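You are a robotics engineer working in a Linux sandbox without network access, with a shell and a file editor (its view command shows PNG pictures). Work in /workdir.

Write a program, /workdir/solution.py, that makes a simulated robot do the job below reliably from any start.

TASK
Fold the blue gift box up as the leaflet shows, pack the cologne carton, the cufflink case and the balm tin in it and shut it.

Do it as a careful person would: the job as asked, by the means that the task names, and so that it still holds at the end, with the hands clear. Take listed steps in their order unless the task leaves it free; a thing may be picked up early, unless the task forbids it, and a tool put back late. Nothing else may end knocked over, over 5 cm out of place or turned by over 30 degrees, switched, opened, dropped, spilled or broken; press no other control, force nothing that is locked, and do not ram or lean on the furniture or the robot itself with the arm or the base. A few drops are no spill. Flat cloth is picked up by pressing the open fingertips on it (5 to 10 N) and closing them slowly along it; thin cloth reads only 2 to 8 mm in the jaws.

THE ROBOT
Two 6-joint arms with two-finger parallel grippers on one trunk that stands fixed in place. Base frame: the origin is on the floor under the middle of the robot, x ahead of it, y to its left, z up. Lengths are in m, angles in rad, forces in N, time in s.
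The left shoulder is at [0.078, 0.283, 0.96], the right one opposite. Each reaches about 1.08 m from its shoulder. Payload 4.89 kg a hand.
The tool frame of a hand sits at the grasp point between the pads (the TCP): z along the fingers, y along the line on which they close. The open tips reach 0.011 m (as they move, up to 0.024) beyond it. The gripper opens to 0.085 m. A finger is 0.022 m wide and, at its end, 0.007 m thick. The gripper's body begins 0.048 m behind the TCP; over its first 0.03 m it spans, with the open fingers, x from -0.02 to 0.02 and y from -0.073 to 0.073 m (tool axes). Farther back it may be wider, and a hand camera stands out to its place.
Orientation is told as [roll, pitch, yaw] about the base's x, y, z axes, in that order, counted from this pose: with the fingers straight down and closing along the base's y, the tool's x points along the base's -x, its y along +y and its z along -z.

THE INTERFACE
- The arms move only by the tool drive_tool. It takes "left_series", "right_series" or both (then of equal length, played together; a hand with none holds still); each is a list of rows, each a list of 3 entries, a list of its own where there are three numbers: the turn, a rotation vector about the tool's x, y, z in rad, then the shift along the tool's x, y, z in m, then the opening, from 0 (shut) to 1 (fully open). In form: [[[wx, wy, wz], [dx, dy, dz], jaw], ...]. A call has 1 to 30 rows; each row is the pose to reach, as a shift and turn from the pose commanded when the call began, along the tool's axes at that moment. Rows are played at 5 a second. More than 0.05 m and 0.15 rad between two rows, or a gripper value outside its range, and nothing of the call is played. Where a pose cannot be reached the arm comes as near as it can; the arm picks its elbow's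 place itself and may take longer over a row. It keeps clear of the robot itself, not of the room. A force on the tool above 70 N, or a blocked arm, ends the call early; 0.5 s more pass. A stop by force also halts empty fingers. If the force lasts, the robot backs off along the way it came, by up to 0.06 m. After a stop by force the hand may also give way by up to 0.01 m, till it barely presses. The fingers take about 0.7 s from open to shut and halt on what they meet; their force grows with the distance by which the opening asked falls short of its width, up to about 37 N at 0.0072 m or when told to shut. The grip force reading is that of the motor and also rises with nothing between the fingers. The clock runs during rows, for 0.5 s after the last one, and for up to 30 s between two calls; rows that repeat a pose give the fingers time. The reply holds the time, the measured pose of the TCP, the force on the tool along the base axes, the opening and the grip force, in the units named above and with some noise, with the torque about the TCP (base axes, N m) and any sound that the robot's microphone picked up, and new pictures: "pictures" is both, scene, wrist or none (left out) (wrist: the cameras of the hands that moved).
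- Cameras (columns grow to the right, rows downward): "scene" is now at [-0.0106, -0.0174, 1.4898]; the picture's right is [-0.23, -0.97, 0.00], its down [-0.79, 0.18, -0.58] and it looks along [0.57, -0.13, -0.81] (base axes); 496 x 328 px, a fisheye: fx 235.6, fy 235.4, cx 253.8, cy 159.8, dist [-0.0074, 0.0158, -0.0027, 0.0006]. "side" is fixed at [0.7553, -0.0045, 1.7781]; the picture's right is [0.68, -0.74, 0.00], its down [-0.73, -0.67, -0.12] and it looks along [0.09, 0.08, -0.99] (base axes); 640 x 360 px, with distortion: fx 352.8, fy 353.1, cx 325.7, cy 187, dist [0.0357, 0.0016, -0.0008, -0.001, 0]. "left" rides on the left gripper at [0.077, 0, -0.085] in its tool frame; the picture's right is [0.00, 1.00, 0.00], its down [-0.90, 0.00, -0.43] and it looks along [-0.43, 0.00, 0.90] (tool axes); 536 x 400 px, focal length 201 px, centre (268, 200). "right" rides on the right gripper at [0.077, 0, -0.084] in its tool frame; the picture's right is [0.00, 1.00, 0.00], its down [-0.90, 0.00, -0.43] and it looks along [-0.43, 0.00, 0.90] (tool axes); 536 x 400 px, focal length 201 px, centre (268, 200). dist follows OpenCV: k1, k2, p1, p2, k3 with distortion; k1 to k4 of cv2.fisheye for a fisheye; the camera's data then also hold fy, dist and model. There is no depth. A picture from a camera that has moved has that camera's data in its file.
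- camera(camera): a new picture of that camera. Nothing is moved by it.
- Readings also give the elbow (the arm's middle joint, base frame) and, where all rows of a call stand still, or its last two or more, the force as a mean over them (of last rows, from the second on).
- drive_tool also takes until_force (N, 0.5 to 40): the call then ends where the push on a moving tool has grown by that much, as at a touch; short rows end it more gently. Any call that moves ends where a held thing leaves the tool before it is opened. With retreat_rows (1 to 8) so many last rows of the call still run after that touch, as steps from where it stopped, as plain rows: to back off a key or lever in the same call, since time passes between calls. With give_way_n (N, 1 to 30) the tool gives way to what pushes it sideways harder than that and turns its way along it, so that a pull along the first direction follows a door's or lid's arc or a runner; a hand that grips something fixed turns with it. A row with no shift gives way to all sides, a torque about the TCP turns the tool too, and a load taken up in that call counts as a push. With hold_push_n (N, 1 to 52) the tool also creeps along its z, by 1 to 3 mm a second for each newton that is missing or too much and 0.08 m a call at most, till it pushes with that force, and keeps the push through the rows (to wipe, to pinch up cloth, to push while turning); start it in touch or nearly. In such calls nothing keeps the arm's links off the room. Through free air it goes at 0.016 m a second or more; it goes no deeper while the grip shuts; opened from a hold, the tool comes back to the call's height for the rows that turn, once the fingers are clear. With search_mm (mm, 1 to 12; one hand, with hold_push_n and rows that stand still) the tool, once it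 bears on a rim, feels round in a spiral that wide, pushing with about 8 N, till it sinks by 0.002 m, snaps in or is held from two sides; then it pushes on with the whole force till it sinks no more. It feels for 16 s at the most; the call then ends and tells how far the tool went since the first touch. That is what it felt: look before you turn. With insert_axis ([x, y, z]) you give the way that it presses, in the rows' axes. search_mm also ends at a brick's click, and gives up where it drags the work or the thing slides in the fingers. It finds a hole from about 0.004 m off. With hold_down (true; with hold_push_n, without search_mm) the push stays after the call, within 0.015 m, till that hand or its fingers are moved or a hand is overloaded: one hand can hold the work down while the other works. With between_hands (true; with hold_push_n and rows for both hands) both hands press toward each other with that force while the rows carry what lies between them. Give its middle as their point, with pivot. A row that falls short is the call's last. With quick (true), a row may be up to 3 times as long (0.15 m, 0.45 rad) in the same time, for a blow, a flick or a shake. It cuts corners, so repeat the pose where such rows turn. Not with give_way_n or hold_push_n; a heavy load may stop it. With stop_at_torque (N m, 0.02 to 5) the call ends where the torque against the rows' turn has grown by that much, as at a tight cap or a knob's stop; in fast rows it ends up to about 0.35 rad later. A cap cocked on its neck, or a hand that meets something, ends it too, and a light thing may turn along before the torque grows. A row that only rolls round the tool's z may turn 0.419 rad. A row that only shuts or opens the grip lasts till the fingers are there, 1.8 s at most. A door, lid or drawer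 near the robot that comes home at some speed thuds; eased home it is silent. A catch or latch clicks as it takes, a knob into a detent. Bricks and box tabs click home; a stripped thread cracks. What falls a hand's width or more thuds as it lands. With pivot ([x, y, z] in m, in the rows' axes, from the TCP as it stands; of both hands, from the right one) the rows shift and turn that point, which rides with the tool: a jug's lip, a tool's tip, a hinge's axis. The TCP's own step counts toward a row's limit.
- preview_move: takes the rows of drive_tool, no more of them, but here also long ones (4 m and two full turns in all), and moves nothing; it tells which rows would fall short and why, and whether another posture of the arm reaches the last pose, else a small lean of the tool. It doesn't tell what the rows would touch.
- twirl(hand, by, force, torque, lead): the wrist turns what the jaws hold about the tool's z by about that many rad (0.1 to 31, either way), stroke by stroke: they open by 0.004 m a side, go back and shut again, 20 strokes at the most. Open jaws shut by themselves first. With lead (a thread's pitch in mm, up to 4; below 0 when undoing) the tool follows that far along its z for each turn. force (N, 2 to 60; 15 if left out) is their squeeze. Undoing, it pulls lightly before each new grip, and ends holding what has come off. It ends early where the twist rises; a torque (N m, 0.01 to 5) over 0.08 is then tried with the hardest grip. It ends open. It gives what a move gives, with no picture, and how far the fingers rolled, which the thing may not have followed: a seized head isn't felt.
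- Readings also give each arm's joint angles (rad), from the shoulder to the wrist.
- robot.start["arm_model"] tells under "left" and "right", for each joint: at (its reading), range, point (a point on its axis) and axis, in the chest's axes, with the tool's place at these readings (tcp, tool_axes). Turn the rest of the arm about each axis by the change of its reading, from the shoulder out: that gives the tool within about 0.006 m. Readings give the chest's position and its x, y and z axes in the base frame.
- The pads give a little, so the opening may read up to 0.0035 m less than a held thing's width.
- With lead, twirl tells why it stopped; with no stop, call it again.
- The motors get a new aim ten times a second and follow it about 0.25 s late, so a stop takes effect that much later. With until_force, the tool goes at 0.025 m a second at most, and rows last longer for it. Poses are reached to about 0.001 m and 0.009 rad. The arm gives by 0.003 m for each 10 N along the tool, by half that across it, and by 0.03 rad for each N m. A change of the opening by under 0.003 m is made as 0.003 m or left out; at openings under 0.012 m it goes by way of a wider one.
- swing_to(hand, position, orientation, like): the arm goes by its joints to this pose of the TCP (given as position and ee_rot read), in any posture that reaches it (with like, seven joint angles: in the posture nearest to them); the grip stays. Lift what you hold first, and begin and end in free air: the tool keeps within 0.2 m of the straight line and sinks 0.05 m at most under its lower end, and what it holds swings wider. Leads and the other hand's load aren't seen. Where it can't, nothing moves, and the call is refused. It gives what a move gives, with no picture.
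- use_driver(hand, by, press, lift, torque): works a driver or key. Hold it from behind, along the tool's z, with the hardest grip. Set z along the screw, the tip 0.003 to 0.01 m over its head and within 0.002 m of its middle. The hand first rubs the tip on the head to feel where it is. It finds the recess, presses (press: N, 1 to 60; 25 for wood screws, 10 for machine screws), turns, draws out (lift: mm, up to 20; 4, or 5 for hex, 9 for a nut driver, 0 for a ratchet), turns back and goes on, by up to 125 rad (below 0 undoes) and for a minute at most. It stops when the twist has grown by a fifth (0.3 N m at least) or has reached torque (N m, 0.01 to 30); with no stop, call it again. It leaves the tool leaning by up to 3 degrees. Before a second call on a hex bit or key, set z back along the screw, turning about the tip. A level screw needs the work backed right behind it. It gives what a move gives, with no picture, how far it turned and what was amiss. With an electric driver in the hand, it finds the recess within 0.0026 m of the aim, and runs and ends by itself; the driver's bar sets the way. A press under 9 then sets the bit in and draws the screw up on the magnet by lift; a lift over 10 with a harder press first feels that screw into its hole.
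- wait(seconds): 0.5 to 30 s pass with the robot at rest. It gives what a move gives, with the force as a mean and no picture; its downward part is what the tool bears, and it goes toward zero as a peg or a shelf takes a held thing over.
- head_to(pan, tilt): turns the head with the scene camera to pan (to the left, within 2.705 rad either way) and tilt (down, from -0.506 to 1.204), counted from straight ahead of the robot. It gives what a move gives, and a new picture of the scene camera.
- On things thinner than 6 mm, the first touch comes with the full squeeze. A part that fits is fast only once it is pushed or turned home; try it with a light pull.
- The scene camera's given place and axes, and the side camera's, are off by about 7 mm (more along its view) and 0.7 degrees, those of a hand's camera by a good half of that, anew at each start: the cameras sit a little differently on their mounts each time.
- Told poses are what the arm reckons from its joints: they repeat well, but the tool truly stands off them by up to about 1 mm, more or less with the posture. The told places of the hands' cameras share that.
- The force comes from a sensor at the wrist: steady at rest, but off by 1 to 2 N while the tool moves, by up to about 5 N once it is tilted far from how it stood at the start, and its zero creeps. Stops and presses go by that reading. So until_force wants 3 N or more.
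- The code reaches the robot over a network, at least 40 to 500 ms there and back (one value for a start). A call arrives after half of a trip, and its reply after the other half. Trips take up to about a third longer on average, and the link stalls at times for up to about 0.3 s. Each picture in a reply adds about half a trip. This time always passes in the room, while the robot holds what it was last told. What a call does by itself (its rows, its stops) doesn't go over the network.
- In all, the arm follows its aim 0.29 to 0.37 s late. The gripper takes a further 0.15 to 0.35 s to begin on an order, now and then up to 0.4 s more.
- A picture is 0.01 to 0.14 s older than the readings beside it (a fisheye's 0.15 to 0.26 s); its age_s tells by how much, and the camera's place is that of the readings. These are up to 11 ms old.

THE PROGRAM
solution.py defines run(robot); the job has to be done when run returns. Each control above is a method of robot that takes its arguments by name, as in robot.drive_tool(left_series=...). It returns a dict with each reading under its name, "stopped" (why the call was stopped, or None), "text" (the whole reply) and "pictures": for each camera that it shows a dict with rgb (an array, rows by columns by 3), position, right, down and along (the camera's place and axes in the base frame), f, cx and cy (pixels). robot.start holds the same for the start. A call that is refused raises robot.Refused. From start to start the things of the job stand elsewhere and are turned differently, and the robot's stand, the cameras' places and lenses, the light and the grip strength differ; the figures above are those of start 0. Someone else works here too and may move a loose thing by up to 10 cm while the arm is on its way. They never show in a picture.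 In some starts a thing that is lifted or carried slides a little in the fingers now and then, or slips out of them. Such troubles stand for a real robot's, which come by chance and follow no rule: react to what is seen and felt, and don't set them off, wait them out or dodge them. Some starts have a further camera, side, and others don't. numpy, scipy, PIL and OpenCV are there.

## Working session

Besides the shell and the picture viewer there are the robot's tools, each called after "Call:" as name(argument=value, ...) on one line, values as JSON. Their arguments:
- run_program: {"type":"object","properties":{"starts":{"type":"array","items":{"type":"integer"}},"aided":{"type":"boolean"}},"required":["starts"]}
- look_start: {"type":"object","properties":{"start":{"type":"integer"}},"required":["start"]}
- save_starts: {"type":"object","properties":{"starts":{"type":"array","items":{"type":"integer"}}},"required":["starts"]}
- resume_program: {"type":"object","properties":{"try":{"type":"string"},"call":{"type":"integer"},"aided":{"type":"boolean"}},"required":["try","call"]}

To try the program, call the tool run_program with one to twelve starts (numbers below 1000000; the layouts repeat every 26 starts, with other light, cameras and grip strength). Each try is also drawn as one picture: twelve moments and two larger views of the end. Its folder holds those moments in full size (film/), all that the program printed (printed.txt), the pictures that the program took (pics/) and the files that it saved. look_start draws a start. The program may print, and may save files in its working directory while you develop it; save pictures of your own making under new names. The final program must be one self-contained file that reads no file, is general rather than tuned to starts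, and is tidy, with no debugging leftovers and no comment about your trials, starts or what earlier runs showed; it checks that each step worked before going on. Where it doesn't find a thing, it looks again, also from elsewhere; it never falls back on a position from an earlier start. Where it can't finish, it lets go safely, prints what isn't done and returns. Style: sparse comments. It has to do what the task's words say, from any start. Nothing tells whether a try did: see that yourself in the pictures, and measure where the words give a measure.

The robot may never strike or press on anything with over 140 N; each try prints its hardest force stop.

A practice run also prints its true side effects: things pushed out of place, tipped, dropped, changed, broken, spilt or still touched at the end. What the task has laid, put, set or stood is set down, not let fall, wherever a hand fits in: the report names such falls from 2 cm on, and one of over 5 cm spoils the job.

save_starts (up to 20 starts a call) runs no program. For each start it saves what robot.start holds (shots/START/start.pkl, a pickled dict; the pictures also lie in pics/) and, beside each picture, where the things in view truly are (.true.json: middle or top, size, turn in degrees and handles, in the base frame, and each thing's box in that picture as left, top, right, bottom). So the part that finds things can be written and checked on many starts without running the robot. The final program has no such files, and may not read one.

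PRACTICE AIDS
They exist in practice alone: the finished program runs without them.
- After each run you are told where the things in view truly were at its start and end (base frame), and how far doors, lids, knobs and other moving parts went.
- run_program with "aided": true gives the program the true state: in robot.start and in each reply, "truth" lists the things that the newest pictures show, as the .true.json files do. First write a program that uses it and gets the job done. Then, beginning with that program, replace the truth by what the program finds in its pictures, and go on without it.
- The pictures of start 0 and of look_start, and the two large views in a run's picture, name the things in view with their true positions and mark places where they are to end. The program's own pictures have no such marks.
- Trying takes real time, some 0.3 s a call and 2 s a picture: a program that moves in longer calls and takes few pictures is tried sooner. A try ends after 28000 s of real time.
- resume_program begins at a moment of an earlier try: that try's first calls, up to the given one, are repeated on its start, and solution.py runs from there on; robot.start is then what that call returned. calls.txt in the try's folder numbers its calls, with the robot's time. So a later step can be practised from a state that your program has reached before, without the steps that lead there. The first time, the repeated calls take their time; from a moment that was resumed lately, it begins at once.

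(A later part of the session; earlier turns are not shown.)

```bash
cd /workdir && cat src/a_base.py src/b_box.py
```

```text
"""Folds the blue gift box as its leaflet shows, packs the three gifts and shuts the lid."""
import itertools

import cv2
import numpy as np
from scipy.optimize import least_squares, minimize
from scipy.spatial import cKDTree
from scipy.spatial.transform import Rotation

LEFT, RIGHT = HANDS = ('left', 'right')
OTHER = {LEFT: RIGHT, RIGHT: LEFT}
OUTWARD = {LEFT: 1, RIGHT: -1}
EX, EY, EZ = np.eye(3)
FULL_OPENING = .085
rad = np.radians


class Trouble(Exception):
    """A step did not go as it should."""


def rot(vector):
    return Rotation.from_rotvec(vector).as_matrix()


def unit(v):
    return v / np.maximum(np.linalg.norm(v, axis=-1, keepdims=True), 1e-9)


def sin(degrees):
    return np.sin(rad(degrees))


def cos(degrees):
    return np.cos(rad(degrees))


def wrap(angle, period=2 * np.pi):
    return (angle + period / 2) % period - period / 2


def turned(xy, angle):
    x, y = np.moveaxis(np.asarray(xy, float), -1, 0)
    return np.stack([x * np.cos(angle) - y * np.sin(angle), x * np.sin(angle) + y * np.cos(angle)], -1)


# A place is [x, y, z, yaw]: a level frame, such as that of the box.
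# A pose is [fingertip x, y, z, lean toward x, lean toward y, heading, opening].
# At heading 0 the hand's camera is on the -x side and the jaws close along y.

def pose(tip, lean=(0, 0), heading=0, opening=0.):
    return np.r_[tip, rad(lean), rad(heading), opening]


def points_at(place, points):
    points = np.asarray(points, float)
    return np.concatenate([turned(points[..., :2], place[3]), points[..., 2:]], -1) + place[:points.shape[-1]]


def points_in(place, points):
    points = np.asarray(points, float) - place[:np.shape(points)[-1]]
    return np.concatenate([turned(points[..., :2], -place[3]), points[..., 2:]], -1)


def poses_at(place, poses):
    poses = np.array(poses, float)
    poses[..., :3] = points_at(place, poses[..., :3])
    poses[..., 3:5] = turned(poses[..., 3:5], place[3])
    poses[..., 5] += place[3]
    return poses


def shifted(at, by=0., opening=None):
    return np.r_[at[:3] + by, at[3:6], at[6] if opening is None else opening]


def tool_axes(poses):
    zero = np.zeros_like(poses[..., 0])
    tilt = rot(np.stack([-poses[..., 4], poses[..., 3], zero], -1))
    return tilt @ rot(np.stack([zero, zero, poses[..., 5]], -1)) * [-1, 1, -1]


def finger_reach(opening):
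    return np.interp(opening / FULL_OPENING, [0, .25, .5, .75, 1], [.024, .0235, .0215, .0175, .011])


def tool_frame(poses):
    axes = tool_axes(poses)
    return poses[..., :3] - axes[..., 2] * finger_reach(poses[..., 6])[..., None], axes


def steps_through(keys, pace=.04):
    rows = [np.asarray(keys[0], float)]
    for key in keys[1:]:
        d = key - rows[-1]
        turn = np.linalg.norm(d[3:5]) + abs(d[5])
        count = int(max(1, np.ceil((np.linalg.norm(d[:3]) + .024 * turn) / pace - 1e-6), np.ceil(turn / .14)))
        rows += list(np.linspace(rows[-1], key, count + 1)[1:])
    return np.array(rows[1:])


class Arm:
    """An arm in its elbow-up posture, covered with balls."""
    UPPER, FORE, OFFSET, WRIST, TOOL = .425, .392, .134, .1, .242
    LINKS = [(.055, 6), (.062, 3), (.042, 8), (.043, 4), (.043, 3), (.043, 2)]
    # x, y, z in the tool frame, radius, share of the opening added to y, share of the fingers' reach added to z
    HAND = np.array(
        [(0, 0, z, .041, 0, 0) for z in (-.085, -.115, -.145, -.18)]
        + [(.081, 0, -.095, .029, 0, 0), (.055, 0, -.12, .02, 0, 0), (-.042, 0, -.12, .02, 0, 0)]
        + [(0, s * y, z, r, s * wide, long) for y, z, r, wide, long in [
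            (.047, -.066, .019, .125, 0), (.036, -.068, .017, .275, 1), (.016, -.05, .017, .5, 1),
            (.003, -.028, .011, .5, 1), (.002, -.01, .01, .5, 1)] for s in (-1, 1)])
    RADII = np.r_[np.repeat(*zip(*LINKS)), HAND[:, 3]]

    def __init__(self, hand, poses):
        poses = np.atleast_2d(poses)
        tcp, axes = tool_frame(poses)
        along = axes[..., 2]
        shoulder = np.array([.06, .42 * OUTWARD[hand], .96])
        flange = tcp - along * self.TOOL
        x, y, _ = (flange - shoulder).T
        pan = np.arctan2(y, x) + OUTWARD[hand] * np.arcsin(np.minimum(1, self.OFFSET / np.hypot(x, y)))
        out = np.c_[np.cos(pan), np.sin(pan), 0 * pan]
        side = np.cross(EZ, out)
        inward = -OUTWARD[hand] * side
        pitch_axis = np.cross(along, side)
        bend = np.linalg.norm(pitch_axis, axis=1)
        pitch_axis = unit(pitch_axis)
        wrist = flange - self.WRIST * pitch_axis
        fore_end = wrist - .127 * inward
        u, v = ((fore_end - shoulder) * out).sum(1), fore_end[:, 2] - shoulder[2]
        span = np.hypot(u, v)
        lift = np.arctan2(v, u) + np.arccos(np.clip(
            (self.UPPER ** 2 + span ** 2 - self.FORE ** 2) / (2 * self.UPPER * span), -1, 1))
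        elbow = shoulder + self.UPPER * (out * np.cos(lift)[:, None] + EZ * np.sin(lift)[:, None])
        roll = np.arctan2((np.cross(axes[..., 0], pitch_axis) * along).sum(1), -(axes[..., 0] * pitch_axis).sum(1))
        self.slack = np.min([self.UPPER + self.FORE - .008 - span, span - .25, (bend - .35) * .2,
                             (2.95 - abs(roll)) * .1, (3.2 - abs(poses[:, 5] - pan)) * .1], 0)
        links = [(shoulder + .138 * inward, elbow + .138 * inward), (elbow, elbow + .14 * inward),
                 (elbow, fore_end), (fore_end - .02 * inward, wrist), (wrist - .01 * pitch_axis, flange),
                 (flange - .02 * along, flange + .03 * along)]
        opening = poses[:, 6, None]
        hand_balls = np.stack([self.HAND[:, 0] + 0 * opening, self.HAND[:, 1] + self.HAND[:, 4] * opening,
                               self.HAND[:, 2] + self.HAND[:, 5] * finger_reach(opening)], -1)
        self.balls = np.concatenate([np.linspace(a, b, n, axis=1) for (a, b), (_, n) in zip(links, self.LINKS)]
                                    + [tcp[:, None] + hand_balls @ axes.transpose(0, 2, 1)], 1)

    def gap_to_arm(self, other):
        a, b = self.balls, other.balls
        square = (a * a).sum(2)[:, :, None] + (b * b).sum(2)[:, None] - 2 * a @ b.transpose(0, 2, 1)
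        return (np.sqrt(np.maximum(square, 0)) - self.RADII[:, None] - self.RADII).min((1, 2))

    def gap_to_things(self, things):
        if things is None:
            return np.ones(len(self.balls))
        return (things.query(self.balls, distance_upper_bound=.11)[0] - self.RADII).min(1).clip(max=.048)

    def gap_to_table(self, height):
        return (self.balls[:, :-4, 2] - self.RADII[:-4]).min(1) - height


class Rig:
    """Moves the hands through poses and keeps track of what they were last told."""

    def __init__(self, robot):
        self.robot = robot
        self.reading = robot.start
        self.pose = {}
        self.obstacles = None
        self.clicks = 0
        for hand in HANDS:
            self.pose[hand] = self.measured(hand, min(FULL_OPENING, self.width(hand)))

    def width(self, hand):
        return self.reading[hand + '_grip_width']

    def force(self, hand):
        return np.array(self.reading.get(hand + '_mean force', self.reading[hand + '_contact_force']))

    def measured(self, hand, opening=None):
        opening = self.pose[hand][6] if opening is None else opening
        turn = Rotation.from_euler('xyz', self.reading[hand + '_ee_rot']).as_matrix()
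        up = turn[:, 2]
        lean = unit(up[:2]) * np.arccos(min(1., up[2]))
        level = rot([lean[1], -lean[0], 0]) @ turn
        before = self.pose[hand][5] if hand in self.pose else 0
        heading = before + wrap(np.arctan2(level[1, 0], level[0, 0]) - before)
        return np.r_[self.reading[hand + '_position'] - up * finger_reach(opening), lean, heading, opening]

    def room(self, hand, rows):
        """The least margin of reach, to the other arm and to the obstacles over these poses."""
        arm = Arm(hand, rows)
        other = Arm(OTHER[hand], self.pose[OTHER[hand]])
        return np.min([arm.slack + .01, arm.gap_to_arm(other), arm.gap_to_things(self.obstacles)], 0)

    def move(self, hand, *keys, pace=.04, still=0, **options):
        """Goes through the keys; False if the call was stopped before their end."""
        rows = steps_through([self.pose[hand], *keys], pace)
        room = self.room(hand, np.vstack([self.pose[hand], rows]))
        if room.min() < min(0, room[0]) - .004:
            raise Trouble(f'the {hand} arm has no room for its move')
        return self.play(hand, np.vstack([rows] + [rows[-1]] * still), **options)

    def play(self, hand, rows, carrying=False, **options):
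        while len(rows):
            part, rows = rows[:30], rows[30:]
            here, axes = tool_frame(self.pose[hand])
            tcps, turns = tool_frame(part)
            series = [[turn.tolist(), shift.tolist(), float(np.clip(opening / FULL_OPENING, 0, 1))]
                      for turn, shift, opening in
                      zip(Rotation.from_matrix(axes.T @ turns).as_rotvec(), (tcps - here) @ axes, part[:, 6])]
            self.note(self.robot.drive_tool(**{hand + '_series': series}, **options))
            self.pose[hand] = part[-1].copy()
            now, load = self.measured(hand), np.linalg.norm(self.force(hand))
            off = now - self.pose[hand]
            if self.reading['stopped']:
                for each in HANDS:
                    self.pose[each] = self.measured(each)
                if carrying or not self.lost():
                    return False
                nearest = np.linalg.norm(part[:, :3] - now[:3], axis=1).argmin()
                rows = np.vstack([steps_through([now, part[nearest]]), part[nearest + 1:], rows])
            elif np.linalg.norm(off[:3]) > .005 + .0008 * load or np.linalg.norm(off[3:6]) > .08:
                self.pose[hand] = now
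                return False
        return True

    def lost(self):
        return bool(self.reading['stopped']) and 'left the tool' in self.reading['text']

    def must(self, hand, *keys, **options):
        if not self.move(hand, *keys, **options):
            raise Trouble(f'the {hand} hand was held up on its way')

    def feel(self, hand, way, force, limit, free=None):
        """Creeps that way till the hand pushes with about that force; gives the push that it came to."""
        free = self.force(hand) if free is None else free
        while True:
            push = (free - self.force(hand)) @ way
            if push > .8 * force or limit < 1e-4:
                return push
            step = min(limit, max(.001, (force - max(push, 0)) * .0003))
            self.must(hand, shifted(self.pose[hand], way * step), still=2)
            limit -= step

    def settle(self, hand):
        """In free air, takes the measured pose for the commanded one if they have drifted apart."""
        off = self.measured(hand) - self.pose[hand]
        if np.linalg.norm(off[:3]) > .0015 or np.linalg.norm(off[3:6]) > .015:
            self.pose[hand] += off

    def wait(self, seconds):
        self.note(self.robot.wait(seconds=seconds))

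    def note(self, reading):
        self.reading = reading
        self.clicks += sum(line.count('click') for line in reading['text'].split('\n') if line.startswith('heard'))


CARD = .003
HINGE = CARD / 2
SIDE_X, WALL_Y, EAR_Y, WING_X, LID_Y, FLAP_Y = .0914, .064, .0606, .087, .1171, .2349


def rectangle(x0, x1, y0, y1):
    return [(x0, y0), (x1, y0), (x1, y1), (x0, y1)]


def blank_panels():
    """For each panel: its parent, a point of its crease, its way out from there and its outline, in mm."""
    panels = {
        'base': (None, (0, 64), (0, -1), rectangle(-91.4, 91.4, -64, 64)),
        'front': ('base', (0, -64), (0, -1), rectangle(-93, 93, -117.2, -64)),
        'top': ('front', (0, -117.2), (0, -1), rectangle(-89, 89, -124, -117.2)),
        'inner': ('top', (0, -124), (0, -1), [(-86, -174.9), (86, -174.9), (88, -124), (-88, -124)]),
        'back': ('base', (0, 64), (0, 1), rectangle(-91.5, 91.5, 64, 117.1)),
        'lid': ('back', (0, 117.1), (0, 1), rectangle(-88, 88, 117.1, 234.9)),
        'flap': ('lid', (0, 234.9), (0, 1), [(-82, 234.9), (82, 234.9), (71, 279.5), (-71, 279.5)])}
    ear = np.array([(95, 60.6), (142.5, 60.6), (142.5, 101), (132.5, 120.6), (95, 120.6)])
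    wing = np.array([(87, 124.5), (95, 126), (104, 130.5), (114, 141), (123, 156), (131.8, 173), (131.8, 211),
                     (87, 228)])
    for s in (-1, 1):
        panels['side', s] = ('base', (s * 91.4, 0), (s, 0), rectangle(s * 91.4, s * 144.3, -60.8, 60.8))
        panels['wing', s] = ('lid', (s * 87, 0), (s, 0), wing * [s, 1])
        for end in (-1, 1):
            panels['ear', s, end] = (('side', s), (0, end * 60.6), (0, end), ear * [s, end])
    return panels


def prism(outline, height, corners=8):
    outline = [np.array(p, float) for p in outline]
    while len(outline) < corners:
        k = np.argmax(np.linalg.norm(np.roll(outline, -1, 0) - outline, axis=1))
        outline.insert(k + 1, (outline[k] + outline[(k + 1) % len(outline)]) / 2)
    return np.array([[(*p, z) for p in outline] for z in (0, height)])


class Thing:
    """Convex prisms at a place. Its paint is what its colour map reads on their bottoms, tops and sides."""
    paint = (1, 1, 1)

    def __init__(self, name, colour, prisms):
        self.name, self.colour, self.own = name, colour, np.array(prisms)
        self.place = None
        self.angles = {}

    def shape(self, angles):
        return self.own

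    def prisms(self, place=None, angles=None):
        return points_at(self.place if place is None else place, self.shape({**self.angles, **(angles or {})}))

    def cloud(self, place=None, angles=None, spacing=.012):
        """Points all over the upper faces and round the lower outlines."""
        points = []
        for low, high in self.prisms(place, angles):
            middle = high.mean(0)
            rings = int(np.linalg.norm(high - middle, axis=1).max() / spacing) + 2
            for ring in [low] + [middle + (high - middle) * share for share in np.linspace(0, 1, rings)]:
                for a, b in zip(ring, np.roll(ring, -1, 0)):
                    points.append(np.linspace(a, b, int(np.linalg.norm(b - a) / spacing) + 1, endpoint=False))
        return np.vstack(points)


class Box(Thing):
    """Angles are in degrees from flat. That of the base tilts the tray and leaves the back wall where it is."""
    PANELS = blank_panels()
    paint = (1, 1, 0)

    def __init__(self):
        super().__init__('box', 'blue', [prism(np.array(p[3]) / 1000, CARD) for p in self.PANELS.values()])
        self.angles = dict.fromkeys(self.PANELS, 0.)

    def shape(self, angles):
        angles = {**angles, 'back': angles['back'] + angles['base']}
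        axes = np.array([(way[1], -way[0], 0) for _, _, way, _ in self.PANELS.values()])
        turns = rot(axes * rad([angles[name] for name in self.PANELS])[:, None])
        frames, prisms = {None: (np.eye(3), np.zeros(3))}, []
        for (name, (parent, crease, _, _)), own, turn in zip(self.PANELS.items(), self.own, turns):
            crease = np.array([crease[0] / 1000, crease[1] / 1000, HINGE])
            above, shift = frames[parent]
            frames[name] = above @ turn, shift + above @ (crease - turn @ crease)
            prisms.append(own @ frames[name][0].T + frames[name][1])
        return np.array(prisms)

    def parts(self, names):
        """Marks these panels and all that hangs on them."""
        marked = {None: False}
        for name, (parent, *_) in self.PANELS.items():
            marked[name] = name in names or marked[parent]
        return np.array([marked[name] for name in self.PANELS])


class Gift(Thing):
    """Lies with its length along its own x."""

    def __init__(self, name, colour, size, paint=(1, 1, 1), round_=False):
        self.round, self.paint = round_, paint
        super().__init__(name, colour, [])
        self.lay(size)

    def lay(self, size):
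        self.size = self.length, self.width, self.height = size
        outline = (turned([self.width / 2, 0], np.arange(16) * np.pi / 8) if self.round
                   else rectangle(-self.length / 2, self.length / 2, -self.width / 2, self.width / 2))
        self.own = prism(outline, self.height, 4)[None]

    def across(self, heading):
        """Its size between jaws that stand at this heading."""
        return self.width if abs(np.cos(heading - self.place[3])) > .7 else self.length

    def lays(self):
        """The sizes and turns that it may be mistaken for: it can also lie on its narrow side."""
        if self.round:
            return [(self.size, 0)]
        return [(self.size, 0), (self.size, np.pi / 2), ((self.length, self.height, self.width), 0)]


class Leaflet(Thing):
    """A sheet that leans back along its own y from its foot at the origin."""
    WIDTH, DEPTH, HEIGHT = .42, .193, .265
    paint = (1, 1, 0)

    def __init__(self):
        sheet = prism(rectangle(-self.WIDTH / 2, self.WIDTH / 2, 0, np.hypot(self.DEPTH, self.HEIGHT)), .001, 4)
        super().__init__('leaflet', 'white', [sheet @ rot(EX * np.arctan2(self.HEIGHT, self.DEPTH)).T])


def cast(prisms, origin, rays):
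    """For each ray: how far it goes, which prism it meets, and where: bottom 0, top 1, side 2, nowhere -1."""
    far, which, kind = np.full(len(rays), np.inf), np.full(len(rays), -1), np.full(len(rays), -1)
    for index, (low, high) in enumerate(prisms):
        middle = (low + high).mean(0) / 2
        size, distance = np.linalg.norm(high - middle, axis=1).max(), np.linalg.norm(middle - origin)
        near = np.flatnonzero(rays @ (middle - origin) > np.sqrt(max(0, distance ** 2 - size ** 2)) - 1e-3)
        up = unit(high[0] - low[0])
        normals = np.vstack([-up, up, unit(np.cross(np.roll(low, -1, 0) - low, up))])
        anchors = np.vstack([low[0], high[0], low])
        normals *= np.sign(((anchors - middle) * normals).sum(1))[:, None]
        slope = rays[near] @ normals.T + 1e-12
        reach = ((anchors - origin) * normals).sum(1) / slope
        entry = np.where(slope < 0, reach, 0)
        first = entry.max(1)
        hit = (first < np.where(slope > 0, reach, np.inf).min(1)) & (first < far[near])
        far[near[hit]], which[near[hit]], kind[near[hit]] = first[hit], index, entry[hit].argmax(1).clip(max=2)
    return far, which, kind
```

```bash
cd /workdir && cat src/d_plan.py
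```

```text
# The ways of doing each step, in the box's frame: y runs from the front wall to the lid.
FRONT, REAR = 'front', 'rear'
FACE = .011
HOVER = .1


def hands_for(place):
    return {FRONT: RIGHT, REAR: LEFT} if np.cos(place[3]) > 0 else {FRONT: LEFT, REAR: RIGHT}


def in_room(place, poses):
    """Poses of the box's frame in the base frame, with the cameras kept toward the robot."""
    poses = np.array(poses, float)
    if np.cos(place[3]) <= 0:
        poses[..., 5] = np.pi - poses[..., 5]
    poses = poses_at(place, poses)
    poses[..., 5] = wrap(poses[..., 5])
    return poses


def raised(at, height):
    return np.r_[at[:2], max(at[2], height), at[3:]]


def pinning(x, y, lean, height=CARD):
    return pose([x, y, height + .007 * abs(sin(lean))], (0, lean))


class Way:
    """One hand works along a path while the other holds still."""
    hover = HOVER

    def __init__(self, worker, path, holder=None):
        self.worker, self.helper = worker, FRONT if worker == REAR else REAR
        self.path, self.holder = np.array(path), holder

    def margins(self, places, obstacles):
        """For each place of the box, the least room that the arms have."""
        margins = np.empty(len(places))
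        for chosen in (np.cos(places[:, 3]) > 0, np.cos(places[:, 3]) <= 0):
            if not chosen.any():
                continue
            hands = hands_for(places[chosen][0])
            path = np.vstack([self.path, raised(self.path[0], self.hover)])
            arm = Arm(hands[self.worker], np.vstack([in_room(place, path) for place in places[chosen]]))
            room = [arm.slack + .01, arm.gap_to_things(obstacles)]
            if self.holder is not None:
                holder = np.broadcast_to(self.holder, path.shape)
                other = Arm(hands[self.helper], np.vstack([in_room(place, holder) for place in places[chosen]]))
                room += [other.slack + .01, other.gap_to_things(obstacles), arm.gap_to_arm(other) + .025]
            margins[chosen] = np.min(room, 0).reshape(-1, len(path)).min(1)
        return margins


class Fold(Way):
    """The flat of the fingers lifts a panel by its edge, then pushes it over."""
    SPREAD, HEAD_START = .016, .005

    def __init__(self, worker, holder, hinge, inward, length, push, top, enough, heading=0, aside=0., lean=0, hover=HOVER):
        self.length, self.push, self.top, self.enough = length, push, top, enough
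        self.hinge, self.inward = np.r_[hinge, HINGE], np.asarray(inward, float)
        self.heading, self.aside, self.lean, self.hover = heading, aside, lean, hover
        self.lift = 44 if length < .06 else 38
        self.start = self.on_edge(0, length + .009)
        super().__init__(worker, [self.start, self.under(45), self.under(70), self.beyond(top)], holder)

    def rocked(self, at, inward, side, roll, swing):
        """Rolled onto the fingertip on that side, and swung so that the other fingertip leads."""
        along, span = side * np.cross(EZ, inward), self.SPREAD + .014
        tilt = roll * self.HEAD_START / span
        rise = span / 2 * (EZ * np.sin(tilt) + along * (1 - np.cos(tilt)))
        return at + np.r_[rise, along[:2] * tilt, side * swing * rad(5), 0]

    def on_edge(self, angle, radius):
        tip = self.hinge - self.inward * (radius * cos(angle) + FACE) + EZ * (radius * sin(angle) - HINGE)
        return pose(tip, heading=self.heading)

    def under(self, angle):
        at = self.on_edge(angle, self.length - .001)
        at[2] = max(.002, at[2] - (.008 + .07 * self.length) * np.interp(angle, [20, 80], [1.5, .9]))
        return at

    def beyond(self, angle):
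        if self.length > .06:
            return self.under(angle)
        at = shifted(self.on_edge(angle, self.length - .012),
                     (EZ * (1 - cos(angle)) - self.inward * sin(angle)) * HINGE + EY * self.aside)
        at[4] = rad(self.lean)
        return at


def side_ways(s):
    return [Fold(FRONT, pinning(-s * .015, 0, lean), (s * SIDE_X, 0), -s * EX, .053, 12, 148, 80,
                 aside=-.04, lean=-10) for lean in (35, 45)]


def front_ways():
    return [Fold(FRONT, pinning(0, .025, lean), (0, -WALL_Y), EY, .111, 7, 90, 33, 90) for lean in (35, 45)]


def back_ways():
    return [Fold(FRONT, pinning(0, .1, 40), (0, WALL_Y), EY, .1295, 9, 92, 33, 90)]


def wing_ways(s):
    fold = (s * WING_X, .192), -s * EX, .0448, 13, 160, 90
    return [Fold(REAR, pinning(-s * .03, .17, -22), *fold, aside=.005, lean=20, hover=.15),
            Fold(FRONT, pinning(-s * .03, .195, 35), *fold, aside=-.005, lean=-20, hover=.15)]


def flap_ways():
    return [Fold(REAR, pinning(0, .16, -22), (0, FLAP_Y), -EY, .0446, 15, 100, 48, heading, lean=10, hover=.15)
            for heading in (-90, 90)]


class Sweep(Way):
    """The shut fingers swing an ear round the end of its side wall."""
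    top, enough = 160, 78

    def __init__(self, worker, holder, s, end):
        self.s, self.end = s, end
        super().__init__(worker, [self.at(angle) for angle in (-25, 45, 90, 125, self.top)], holder)

    def at(self, angle, side=88):
        along = self.end * EY * cos(angle) - self.s * EX * sin(angle)
        out = self.end * EY * sin(angle) + self.s * EX * cos(angle)
        height = np.interp(angle, [90, 130], [.02, .011])
        hinge = np.array([self.s * (SIDE_X + .04 * cos(max(side, 85))), self.end * EAR_Y, height])
        return pose(hinge + .042 * along + HINGE * out + np.clip(3 * out, -1, 1) * [FACE, .007, 0])


def ear_ways(s, end):
    if end < 0:
        return [Sweep(FRONT, pinning(0, .05, lean), s, end) for lean in (35, 45)]
    return [Sweep(REAR, pinning(0, -.054, -lean, .0562), s, end) for lean in (20, 30)]


class Roll(Way):
    """The rear finger of the open jaws rolls the inner wall over, and the jaws then pinch the double wall."""
    OPENING = .048
    hover = .12

    def __init__(self, holder):
        self.rise = [self.finger(-.0655 - r * cos(a), r * sin(a))
                     for a, r in zip(range(40, 91, 10), (.095, .095, .093, .09, .086, .083))]
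        self.over = [self.finger(-WALL_Y + .028 * sin(a) + np.interp(a, [30, 60], [.002, -.002]),
                                 .0547 + .028 * cos(a) - np.interp(a, [30, 90], [0, .003])) for a in range(10, 91, 10)]
        self.down = [self.finger(y, z) for y, z in ((-.036, .046), (-.028, .034), (-.021, .016))]
        self.shut = [pose([0, -.0635 + w / 4, .016], opening=w) for w in (.04, .032, .024, .016)]
        self.press = pose([0, -.058, .057])
        super().__init__(FRONT, [self.finger(-.17, .06), self.rise[-1], self.over[4], self.down[-1]], holder)

    def finger(self, y, z):
        return pose([0, y - .007 - self.OPENING / 2, z], opening=self.OPENING)


def roll_ways():
    return [Roll(pinning(0, .025, lean)) for lean in (35, 45)]


def astride(tilt, opening=.051):
    """The open jaws over the front wall of the tilted tray."""
    return pose([0, WALL_Y - .125 * cos(tilt) + .0465 * sin(tilt), .125 * sin(tilt) + .0545 * cos(tilt) - .0185],
                opening=opening)


class Shut(Way):
    """The rear hand brings the lid over; the front hand backs the box, then steers the flap inside."""
    hover = .19

    def __init__(self):
        self.stop = self.corner(-.0655, .05, 35)
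        self.guide = [self.corner(y, z, 10) for y, z in
                      ((-.1, .078), (-.08, .078), (-.074, .072), (-.066, .067), (-.058, .063), (-.05, .061))]
        self.clear = self.corner(-.15, .1, 10)
        path = [self.behind(44), self.behind(90), self.on_lid(30), self.on_lid(59), self.on_lid(75), self.on_lid(92),
                self.on_lid(0)]
        super().__init__(REAR, path, np.array([self.stop] * 4 + [self.guide[-1], self.clear] + [self.stop] * 2))

    @staticmethod
    def corner(y, z, lean):
        return pose([0, y - FACE * cos(lean), z - FACE * sin(lean)], (0, -lean), 90)

    @staticmethod
    def behind(angle):
        return pose([0, WALL_Y + .172 * cos(angle) + FACE + HINGE, .172 * sin(angle) - .018], heading=-90)

    @staticmethod
    def on_lid(angle, radius=.06):
        lean = np.interp(angle, [0, 75, 90], [10, 10, -3])
        return pose([0, .0635 - radius * sin(angle) + FACE * cos(lean), .0547 + radius * cos(angle) - FACE * sin(lean)],
                    (0, lean), -90)


LOOKOUTS = {FRONT: pose([.04, -.12, .21]), REAR: pose([.04, .15, .21])}
STEPS = {
    **{('side', s): side_ways(s) for s in (-1, 1)}, **{('ear', s, -1): ear_ways(s, -1) for s in (-1, 1)},
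    'front': front_ways(), 'inner': roll_ways(), **{('ear', s, 1): ear_ways(s, 1) for s in (-1, 1)},
    'base': back_ways(), **{('wing', s): wing_ways(s) for s in (-1, 1)}, 'flap': flap_ways(),
    'tray': [Way(FRONT, [astride(46), astride(0)])], 'lid': [Shut()]}


def at_places(places, points):
    return turned(np.asarray(points)[:, :2], places[:, 3:]) + places[:, None, :2]


class Layout:
    """Where the box and the gifts can lie so that the arms have room for what is still to do."""
    SUPPORTS = np.array(rectangle(-SIDE_X, SIDE_X, -WALL_Y, WALL_Y) + [(-.03, .19), (.03, .19)])
    MIDDLE = np.array([[0, .05]])

    def __init__(self, table, leaflet, box):
        self.table, self.box = table, box
        self.obstacles = cKDTree(leaflet.cloud())
        self.leaflet = cKDTree(leaflet.cloud()[:, :2])

    def footprint(self, steps):
        """What the box and the working fingers cover, in the box's frame."""
        points = [self.box.cloud(np.zeros(4))[:, :2]]
        for way in (STEPS[name][0] for name in steps):
            tips = way.path[way.path[:, 2] < .035, :2]
            points += [tips + corner for corner in rectangle(-.013, .013, -.013, .013)]
        return np.vstack(points)

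    def gaps(self, gift, places, footprint):
        outline = turned(gift.cloud()[:, :2] - places[:, None, :2], -places[:, 3:])
        return cKDTree(footprint).query(outline, distance_upper_bound=.02)[0].min(1).clip(max=.02)

    def swept(self, gift, route):
        gaps = self.gaps(gift, route, self.footprint([]))
        return gaps.min() < min(.012, max(.007, gaps[0] - .002))

    def clearance(self, places, footprint):
        outline = footprint[cv2.convexHull(footprint.astype(np.float32), returnPoints=False)[:, 0]]
        outline = np.vstack([outline, (outline + np.roll(outline, 1, 0)) / 2])
        return self.leaflet.query(at_places(places, outline), distance_upper_bound=.1)[0].min(1)

    def margins(self, places, steps, least=-.01):
        margins = np.minimum(self.table.depth(at_places(places, self.SUPPORTS)).min(1) - .005, .03)
        left = margins > least
        margins[left] = np.minimum(margins[left], self.clearance(places[left], self.footprint(steps)) - .005)
        for ways in [STEPS[name] for name in steps] + [[Way(role, [at])] for role, at in LOOKOUTS.items()]:
            left = margins > least
            if left.any():
                best = np.max([way.margins(places[left], self.obstacles) for way in ways], 0)
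                margins[left] = np.minimum(margins[left], best)
        return margins

    def best_place(self, steps, gifts):
        here, footprint = self.box.place, self.footprint(steps)
        place, least = here, -.01
        for half, cell, turns in ((.33, .03, np.arange(-180, 180, 12)), (.03, .01, np.arange(-8, 9, 4))):
            spots = grid_about(place, half, cell).reshape(-1, 3)
            places = np.vstack([np.c_[spots, np.full(len(spots), place[3] + turn)] for turn in rad(turns)] + [here])
            places = places[self.table.depth(at_places(places, self.SUPPORTS)).min(1) > .01]
            places = places[self.clearance(places, footprint) > .005]
            if not len(places):
                raise Trouble('there is no room on the table to fold the box')
            travel = np.linalg.norm((at_places(places, self.MIDDLE) - at_places(here[None], self.MIDDLE))[:, 0], axis=1)
            cost = .015 * travel + .005 * abs(wrap(places[:, 3] - here[3])) + .002 * (travel > 1e-6)
            for gift in gifts:
                cost += (self.gaps(gift, places, footprint) < .012) * (.003 if can_reach(gift.place).any() else .02)
            scores = np.full(len(places), -1.)
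            for batch in np.array_split(cost.argsort(), len(places) // 100 + 1):
                least = max(least, scores.max() + cost[batch[0]])
                if least < .03:
                    scores[batch] = self.margins(places[batch], steps, least) - cost[batch]
            place, least = places[scores.argmax()], -.01
        return place

    def route(self, goal, gifts):
        """Places through which the box can slide to the goal, bowed out where it has to be."""
        here, footprint = self.box.place, self.footprint([])
        share = np.linspace(0, 1, 25)[:, None]
        yaws = here[3] + share * wrap(goal[3] - here[3])
        start, end = at_places(np.array([here, goal]), self.MIDDLE)[:, 0]
        routes = []
        for bow in [np.zeros(2), *(turned([size, 0], way) for size in (.03, .06, .1) for way in rad(range(0, 360, 45)))]:
            middles = start + (end - start) * share + 4 * share * (1 - share) * bow
            places = np.c_[middles - turned(self.MIDDLE, yaws[:, 0]), np.full(len(share), here[2]), yaws]
            clearance = self.clearance(places, footprint)
            if clearance.min() > min(.025, clearance[[0, -1]].min() - .001) and self.table.depth(middles).min() > .05:
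                swept = sum(self.swept(gift, places) * (1 if can_reach(gift.place).any() else 5) for gift in gifts)
                routes.append((swept + 8 * np.linalg.norm(bow), places))
        if not routes:
            raise Trouble('the box cannot be slid to where there is room to fold it')
        return min(routes, key=lambda each: each[0])[1]

    def free_spots(self, gift, taken):
        """Spots in easy reach where the gift can wait clear of the taken points, the nearest first."""
        spots = grid_about(np.r_[gift.place[:2], self.box.place[2]], .45, .015).reshape(-1, 3)
        size = np.hypot(gift.length, 0 if gift.round else gift.width) / 2
        depth = self.table.depth(spots)
        gap = np.minimum(cKDTree(taken).query(spots[:, :2])[0], self.leaflet.query(spots[:, :2])[0] - .05) - size
        cost = np.linalg.norm(spots - gift.place[:3], axis=1) - 3 * gap.clip(max=.04) - 3 * depth.clip(max=.08)
        fine = (depth > size + .015) & (gap > .016) & can_reach(spots, .015).any(0)
        return spots[fine][cost[fine].argsort()]


def can_reach(spots, margin=.01):
    """For each hand, whether it reaches these spots on the table pointing straight down."""
    spots = np.atleast_2d(spots)
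    poses = np.c_[spots[:, :3], np.zeros((len(spots), 4))]
    return np.array([Arm(hand, poses).slack > margin for hand in HANDS])
```

```bash
cd /workdir && cat src/f_do.py
```

```text
class Mover(Worker):
    """Carries the gifts and slides things over the table."""
    SQUEEZE = .002

    def grips(self, gift, leans=(0,)):
        """The hands and poses that have room to take the gift, the best first."""
        clutter, found = cKDTree(self.clutter(gift)), []
        headings = wrap(gift.place[3] + rad(np.arange(0, 360, 30 if gift.round else 90)))
        for hand, heading, lean, spare in itertools.product(HANDS, headings, leans, (.02, .008)):
            at = pose(gift.place[:3] + EZ * self.grip_height(lean), turned([lean, 0], heading), np.degrees(heading),
                      gift.across(heading) + spare)
            arm = Arm(hand, [shifted(at, EZ * up) for up in (0, .02, .05, .08)])
            if at[6] > FULL_OPENING or arm.slack.min() < .002 or arm.gap_to_table(self.level).min() < .008:
                continue
            room = min(arm.slack.min() + .01, arm.gap_to_things(self.rig.obstacles).min(), .04)
            gap = min(arm.gap_to_things(clutter).min(), .01)
            if room > .012 and gap > -.003:
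                found.append((room + gap + spare - .005 * abs(heading) - .001 * abs(lean) - .2 * at[6], hand, at))
        return [each[1:] for each in sorted(found, key=lambda each: -each[0])]

    @staticmethod
    def grip_height(lean):
        return .005 + .009 * abs(sin(lean))

    def drag(self, hand, path, force):
        """Presses on what lies under the first pose and draws it along the others."""
        rig = self.rig
        self.travel(hand, shifted(path[0], EZ * .004))
        rig.must(hand, rig.pose[hand], still=1)
        if rig.feel(hand, -EZ, force, .008 + force * .0005) > force / 2:
            rig.move(hand, *(shifted(at, EZ * (rig.pose[hand][2] - path[0][2])) for at in path[1:]), still=1)
        rig.must(hand, shifted(rig.measured(hand), EZ * .03), pace=.015)

    def drag_gift(self, gift, spots):
        """Draws the gift to one of the spots, with the hand leaning as far as the reach needs."""
        others = cKDTree(self.clutter(gift)[:, :2])
        outline = gift.cloud()[:, :2]
        gap = min(.012, others.query(outline)[0].min() - .001)
        for spot in spots:
            shifts = np.linspace(0, spot - gift.place[:3], 16) * [1, 1, 0]
            if others.query(outline + shifts[:, None, :2])[0].min() < gap or np.linalg.norm(shifts[-1]) < .02:
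                continue
            for lean, hand, side in itertools.product((0, 20, 35, 45, 55), HANDS, (1, -1)):
                toward = unit(np.array([.06, .42 * OUTWARD[hand]]) - gift.place[:2])
                tip = gift.place[:3] + np.r_[-toward * .007 * cos(lean) * (lean > 0), gift.height + .007 * sin(lean)]
                at = pose(tip, toward * lean, np.degrees(wrap(np.arctan2(toward[1], toward[0]) + side * np.pi / 2)))
                path = np.array([shifted(at, shift) for shift in shifts])
                if self.own_room(hand, path) > .01 and Arm(hand, path).gap_to_things(
                        cKDTree(self.clutter(gift))).min() > .008:
                    self.drag(hand, path, 7)
                    gift.place = np.r_[spot, gift.place[3]]
                    return
        raise Trouble(f'the {gift.name} cannot be brought within reach')

    def take(self, gift, hand, grip):
        """Closes the jaws on the gift, if a last look from above shows it still there."""
        rig, expected = self.rig, gift.place
        self.travel(hand, raised(grip, self.level + .065))
        if not self.locate(gift, [self.view(hand)], expected, .12):
            return False
        off = gift.place - expected
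        turn = 0 if gift.round else wrap(off[3], np.pi)
        if np.linalg.norm(off[:2]) > .008 or abs(turn) > .15:
            return False
        grip = grip + np.r_[off[:2], 0, 0, 0, turn, 0]
        rig.must(hand, shifted(grip, EZ * (gift.height + .006)), pace=.015)
        if not rig.move(hand, grip, pace=.005, until_force=5):
            rig.must(hand, shifted(rig.pose[hand], EZ * .04))
            return False
        size = gift.across(grip[5])
        return rig.move(hand, shifted(grip, opening=size + .006), shifted(grip, opening=size - self.SQUEEZE), still=4)

    def carry(self, gift, hand, grip, goal):
        """Takes the gift and sets it down at the goal, or back where it lay if something is in the way there."""
        rig = self.rig
        size = gift.across(grip[5])
        way = self.low_way(gift, hand, shifted(grip, opening=size - self.SQUEEZE), shifted(goal, opening=size - self.SQUEEZE))
        if not self.take(gift, hand, grip):
            return
        start, yaw = rig.pose[hand], gift.place[3] - grip[5]
        for keys, end in ((way, goal), (way[::-1], start)):
            if rig.move(hand, *keys, pace=.025, still=1, carrying=True):
                rig.move(hand, np.r_[end[:2], end[2] - .003, keys[-1][3:]], pace=.005, until_force=4, carrying=True)
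            if rig.lost() or rig.measured(hand)[2] < end[2] + .012:
                break
        gift.place = np.r_[rig.pose[hand][:2], self.level, rig.pose[hand][5] + yaw]
        rig.move(hand, shifted(rig.pose[hand], opening=size + .007), still=3)
        rig.must(hand, raised(shifted(rig.pose[hand], EZ * .03), self.level + .07), pace=.015)

    def low_way(self, gift, hand, grip, goal):
        """A way for the full hand that is no higher than what lies under it makes necessary."""
        clutter = self.clutter(gift)
        things, plan = cKDTree(clutter), cKDTree(clutter[:, :2])
        size = np.hypot(gift.length, gift.width) / 2 + .02
        ways = []
        for bow in [np.zeros(2), *(turned([far, 0], way) for far in (.08, .16) for way in rad(range(0, 360, 45)))]:
            share = np.linspace(0, 1, 24)[:, None]
            path = grip + (goal - grip) * share
            path[:, :2] += 4 * share * (1 - share) * bow
            tops = [clutter[near, 2].max(initial=self.level) for near in plan.query_ball_point(path[:, :2], size)]
            path[:, 2] = np.array(tops) + grip[2] - gift.place[2] + .016
            for _ in range(12):
                path[Arm(hand, path).gap_to_things(things) < .006, 2] += .01
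            path[:, 2] = np.max([path[:, 2], np.r_[path[1:, 2], 0], np.r_[0, path[:-1, 2]]], 0)
            if self.own_room(hand, path) > .008 and self.table.depth(path[:, :2]).min() > min(
                    .04, self.table.depth(path[[0, -1], :2]).min() - .002):
                ways.append((path[:, 2].max() + path[:, 2].mean() + .1 * np.linalg.norm(bow), path))
        if not ways:
            raise Trouble(f'there is no free way for the {gift.name}')
        path = min(ways, key=lambda each: each[0])[1]
        if Arm(hand, np.vstack([path, grip, goal])).gap_to_arm(Arm(OTHER[hand], self.rig.pose[OTHER[hand]])).min() < .02:
            self.travel(OTHER[hand], self.aside(OTHER[hand]))
        return [shifted(grip, EZ * .012), path[0], *path, path[-1], shifted(goal, EZ * .012)]

    def park(self, gift, covered):
        """Brings the gift to a spot in easy reach that is clear of the covered points."""
        taken = np.vstack([covered, *(other.cloud()[:, :2] + off for other in self.gifts if other is not gift
                                      for off in rectangle(-.015, .015, -.015, .015))])
        spots = self.layout.free_spots(gift, taken)[:400]
        grips = self.grips(gift) or self.grips(gift, (-45, -35, -20, 20, 35, 45))
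        for spot, (hand, grip) in itertools.product(spots, grips[:4]):
            goal = shifted(grip, spot - gift.place[:3])
            if self.own_room(hand, goal) > .025 and Arm(hand, goal).gap_to_things(cKDTree(self.clutter(gift)))[0] > .005:
                self.carry(gift, hand, grip, goal)
                break
        else:
            self.drag_gift(gift, spots)
        self.look_at(gift)

    def slide_box(self, route):
        """Slides the box along as much of the route as one press of the open fingertips can."""
        box, options = self.box, []
        spots = [(x, 0, 0) for x in (-.118, .118) if box.angles['side', np.sign(x)] < 3]
        spots += [(0, 0, 90)] + ([(0, .18, 90)] if box.angles['back'] < 3 else [])
        for (x, y, heading), flip, hand in itertools.product(spots, (0, 180), HANDS):
            at = pose([x, y, CARD], heading=heading + flip, opening=.07)
            path = np.array([poses_at(place, at) for place in route])
            path[:, 5] += wrap(path[len(path) // 2, 5]) - path[len(path) // 2, 5]
            arm = Arm(hand, path)
            tips = path[:, None, :2] + turned([[0, .045], [0, -.045]], path[:, 5:6])
            fine = (arm.slack > .005) & (arm.gap_to_things(self.rig.obstacles) > .015) & (self.table.depth(tips).min(1) > .01)
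            count = np.r_[fine, False].argmin()
            options.append((count - 8 * (x == 0) - abs(path[:, 5]).max() + 10 * min(arm.slack.min(), .1), hand, path[:count]))
        _, hand, path = max(options, key=lambda each: each[0] - 99 * (len(each[2]) < 2))
        if len(path) < 2:
            raise Trouble('neither hand can slide the box')
        if Arm(hand, path).gap_to_arm(Arm(OTHER[hand], self.rig.pose[OTHER[hand]])).min() < .02:
            self.travel(OTHER[hand], self.aside(OTHER[hand]))
        self.drag(hand, path, 14)
        box.place = route[len(path) - 1].copy()
        self.look_at_box()

    def make_room(self, steps, wanted):
        """Sees to it that the arms have room for these steps and that no gift lies in their way."""
        box, layout = self.box, self.layout
        loose = [gift for gift in self.gifts if not self.holds(gift)]
        goal = None
        for _ in range(12):
            margin = layout.margins(box.place[None], steps)[0]
            if margin < wanted and goal is None:
                goal = layout.best_place(steps, loose)
                wanted = min(wanted, layout.margins(goal[None], steps)[0] - .006)
            route = layout.route(goal, loose) if margin < wanted else box.place[None]
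            footprint = layout.footprint(steps)
            blocking = [gift for gift in loose
                        if layout.gaps(gift, route[-1:], footprint)[0] < .008 or layout.swept(gift, route)]
            if blocking:
                self.look_at(blocking[0])
                self.park(blocking[0], np.vstack([*at_places(route, layout.footprint([])),
                                                  *at_places(route[-1:], footprint)]))
            elif margin < wanted:
                self.slide_box(route)
            else:
                return
        raise Trouble('no room could be made for folding')


class Job(Mover):
    """Folds, packs and shuts the box."""
    # For each gift: its spot in the box and the headings at which the jaws have room there.
    BERTHS = {'cologne carton': ((0, .004), (90, -90)), 'balm tin': ((-.049, .003), (0, 180)),
              'cufflink case': ((.049, .003), (0, 180))}

    def best_way(self, name):
        margins = [min(.03, way.margins(self.box.place[None], self.layout.obstacles)[0]) for way in STEPS[name]]
        way = STEPS[name][int(np.argmax(np.array(margins) - .004 * np.arange(len(margins))))]
        hands = hands_for(self.box.place)
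        return way, hands[way.worker], hands[way.helper]

    def follow(self, hand, *poses, **options):
        self.rig.must(hand, *self.here(poses), **options)

    def take_stand(self, way, worker, helper, start):
        self.both_to({helper: self.here(shifted(way.holder, EZ * .008)), worker: self.here(start)})

    def pin(self, hand, at, force):
        free = self.rig.force(hand)
        self.follow(hand, shifted(at, -EZ * force * .0003), pace=.004, still=2)
        if self.rig.feel(hand, -EZ, force, .004 + force * .0002, free) < force / 2:
            raise Trouble('the box is not under the hand that is to hold it')

    def stand_down(self, way, worker, helper):
        self.rig.must(worker, raised(self.rig.pose[worker], self.level + way.hover), pace=.03)
        self.follow(helper, shifted(way.holder, EZ * .02), pace=.015)

    def lift_edge(self, way, worker, helper, preload):
        """Raises a flat panel: one fingertip lifts its edge by friction and hands it to the flat of the other."""
        rig = self.rig
        inward = np.r_[turned(way.inward[:2], self.box.place[3]), 0]
        start = self.here(shifted(way.start, opening=way.SPREAD))
        side = max((-1, 1), key=lambda s: rig.room(worker, [way.rocked(start, inward, s, 1, -1)])[0]
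                   - .01 * s * np.cross(EZ, inward)[0])
        start = way.rocked(start, inward, side, 0, 1)
        rig.must(worker, shifted(start, EZ * .004), still=2)
        free = rig.force(worker)
        rig.must(worker, start, still=2)
        if rig.feel(worker, -EZ, 3, .002, free) > 1.5:
            start[2] = self.level + np.clip(rig.measured(worker)[2] - self.level, -.001, .0015)
        rig.must(worker, start)
        self.pin(helper, way.holder, 30)
        rig.must(worker, shifted(start, inward * .005), still=2)
        push = rig.feel(worker, inward, preload, .014, free)
        square = way.rocked(rig.pose[worker], inward, side, 0, -1)
        rig.must(worker, *(way.rocked(square, inward, side, roll, swing) for roll, swing in (
            (.25, 1), (.5, 1), (.75, 1), (1, 1), (1, 1), (1, .3), (1, -.3), (1, -1))), still=1)
        anchor, first = rig.pose[worker], np.degrees(way.HEAD_START / way.length)
        for angles in np.split(np.linspace(first, way.lift, 13)[1:], 3):
            rig.must(worker, *(shifted(anchor, way.length * (inward * (cos(first) - cos(a)) + EZ * (sin(a) - sin(first))))
                               for a in angles), still=1)
            radial = inward * cos(angles[-1]) - EZ * sin(angles[-1])
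            push = (free - rig.force(worker)) @ radial
            if push < 1 and angles[-1] < way.lift:
                break
            anchor = shifted(anchor, radial * np.clip((.7 * preload - push) * .0003, -.002, .002))
        height = rig.pose[worker][2] - self.level
        self.follow(worker, raised(way.start, height), pace=.01)
        rig.must(helper, shifted(rig.pose[helper], EZ * .005))
        self.follow(worker, shifted(way.start, EZ * .0015), pace=.02)
        return height > way.length * .4

    def fold(self, name, top, attempt):
        way, worker, helper = self.best_way(name)
        angle = self.box.angles[name]
        if angle < 14:
            self.take_stand(way, worker, helper, shifted(way.start, EZ * .004))
            started = self.lift_edge(way, worker, helper, way.push + 2 * attempt)
        else:
            self.take_stand(way, worker, helper, shifted(way.under(angle - 8), -way.inward * .01))
            self.pin(helper, way.holder, 18)
            started = True
        if started:
            self.follow(worker, *map(way.under, np.arange(max(15, angle - 8), 71, 5)),
                        *map(way.beyond, np.linspace(max(78, angle - 8), top, 9)), pace=.008, still=1)
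            self.rig.wait(1 if name == 'front' else 15)
            back = [way.beyond(a) for a in np.linspace(top, .4 * top, 7)]
            self.follow(worker, *back, shifted(back[-1], -way.inward * .02), pace=.015)
            self.box.angles[name] = .55 * top
        self.stand_down(way, worker, helper)
        self.look_at_box(name)

    def sweep(self, name, top, attempt):
        way, worker, helper = self.best_way(name)
        side = self.box.angles['side', way.s]
        angles = np.linspace(min(60, self.box.angles[name]) - 25, top, 14)
        self.take_stand(way, worker, helper, way.at(angles[0], side))
        self.pin(helper, way.holder, 15)
        self.follow(worker, *(way.at(a, side) for a in angles), pace=.015, still=1)
        self.rig.wait(15)
        self.follow(worker, *(way.at(a, side) for a in np.linspace(top, 65, 7)), pace=.015)
        self.stand_down(way, worker, helper)
        self.box.angles[name] = .6 * top
        self.look_at_box(name)

    def crease(self, name):
        """Folds one panel, and further again if it springs back too far."""
        way = STEPS[name][0]
        top = way.top
        for attempt in range(5):
            (self.sweep if isinstance(way, Sweep) else self.fold)(name, top, attempt)
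            angle = self.box.angles[name]
            if angle >= way.enough:
                return
            if angle > .4 * top:
                top = min(way.top + 14, top * (way.enough + 4) / angle)
            self.make_room([name], .005)
        raise Trouble('a crease will not stay folded')

    def lock_front(self):
        """Rolls the inner wall over the ears and presses its tabs into their slots."""
        rig, box = self.rig, self.box
        way, worker, helper = self.best_way('inner')
        self.take_stand(way, worker, helper, way.path[0])
        self.pin(helper, way.holder, 28)
        self.follow(worker, *way.rise, pace=.01, still=1)
        self.follow(worker, *way.over, *way.down, pace=.005, still=1)
        self.follow(worker, *(at for at in way.shut for _ in range(3)))
        clicks = rig.clicks
        for lift in (0, .002, .004, .006, .008):
            self.follow(worker, pose([0, -EAR_Y, .016 + lift]), still=3)
            if rig.width(worker) < .0125:
                break
        pinched = rig.width(worker) < .0125
        self.follow(worker, pose([0, -EAR_Y, .016], opening=.034), still=3)
        self.follow(worker, pose([0, -EAR_Y, .078], opening=.034))
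        for x in (0, -.045, .045) if pinched else ():
            self.follow(worker, shifted(way.press, [x, 0, .02]), still=3)
            free = rig.force(worker)
            self.follow(worker, shifted(way.press, [x, 0, -.002]), pace=.005, still=2)
            rig.feel(worker, -EZ, 28, .016, free)
            self.follow(worker, shifted(way.press, [x, 0, .02]))
            if rig.clicks - clicks >= 2:
                break
        self.stand_down(way, worker, helper)
        if rig.clicks - clicks < 2:
            raise Trouble('the tabs of the front wall have not clicked home')
        box.angles.update({name: 90. for name in ('front', 'top', 'inner')})
        box.angles.update({name: 90. for s in (-1, 1) for name in (('side', s), ('ear', s, -1))})
        self.look_at_box()

    def lower_tray(self):
        """Tips the tray back onto the table, which leaves the lid leaning open."""
        box, hand = self.box, hands_for(self.box.place)[FRONT]
        tilt = box.angles['base']
        self.travel(hand, self.here(astride(tilt)), .17)
        self.follow(hand, *map(astride, np.linspace(tilt, 0, 9)), pace=.01, still=1)
        self.follow(hand, astride(0, .006), still=4)
        self.follow(hand, astride(0, .034), still=3)
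        self.follow(hand, shifted(astride(0, .034), EZ * .06))
        box.angles.update(base=0., back=tilt)
        self.look_at_box('back')

    def packed(self, gift):
        spot, headings = self.BERTHS[gift.name]
        x, y, _ = abs(points_in(self.box.place, gift.place[:3]) - [*spot, 0])
        askew = abs(wrap(gift.place[3] - self.box.place[3] - rad(headings[0]), np.pi)) * (gift.length > .06)
        return x < .006 and y < (.007 if gift.length > .06 else .015) and askew < .15

    def pack(self, gift):
        spot, headings = self.BERTHS[gift.name]
        self.look_at(gift)
        for _ in range(8):
            if self.packed(gift):
                return
            berth = points_at(self.box.place, [*spot, CARD + self.grip_height(0)])
            goals = [pose(berth, heading=np.degrees(wrap(self.box.place[3] + rad(heading)))) for heading in headings]
            options = [(hand, grip, goal) for (hand, grip), goal in itertools.product(self.grips(gift), goals)
                       if self.own_room(hand, goal) > .012]
            if options:
                self.carry(gift, *min(options[:4], key=lambda each: abs(each[2][5] - each[1][5]) + abs(each[2][5])))
                self.look_at(gift)
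            else:
                self.park(gift, self.clutter(gift)[:, :2])
        raise Trouble(f'the {gift.name} is not in the box')

    def shut(self):
        rig, box = self.rig, self.box
        way, worker, helper = self.best_way('lid')
        back = box.angles['back']
        self.travel(helper, self.here(shifted(way.stop, -EY * .012)))
        self.travel(worker, self.here(shifted(way.behind(back - 4), EY * .012)))
        self.follow(helper, way.stop, pace=.005)
        self.follow(worker, *map(way.behind, np.linspace(back - 4, 84, 11)), pace=.012)
        self.follow(worker, shifted(way.behind(84), EY * .006), way.on_lid(-14), pace=.012)
        self.follow(worker, *map(way.on_lid, np.linspace(-14, 59, 16)), pace=.008, still=1)
        self.follow(helper, shifted(way.stop, -EY * .035), way.guide[0], still=1)
        self.follow(helper, *way.guide[1:], pace=.004, still=1)
        self.follow(worker, *map(way.on_lid, (63, 67, 71, 75)), still=1)
        self.follow(helper, way.corner(-.08, .063, 10), way.clear, pace=.015)
        self.follow(worker, *map(way.on_lid, (79, 83, 86, 89, 92, 94)), still=1)
        rig.wait(15)
        rig.must(worker, shifted(rig.pose[worker], EZ * .02), pace=.004)
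        box.angles.update({'back': 88., 'lid': 92., 'flap': 87., ('wing', -1): 90., ('wing', 1): 90.})
        self.look_at_box('lid')

    def fold_up(self, steps):
        for index, name in enumerate(steps[:-1]):
            self.make_room(steps[index:], .022 if name == ('side', -1) else .005)
            if name == 'inner':
                self.lock_front()
            elif name == 'tray':
                self.lower_tray()
            else:
                self.crease(name)

    def do(self):
        self.survey()
        self.fold_up(list(STEPS))
        self.finish()

    def finish(self):
        for gift in self.gifts:
            self.pack(gift)
        self.look_at_box()
        self.shut()
```

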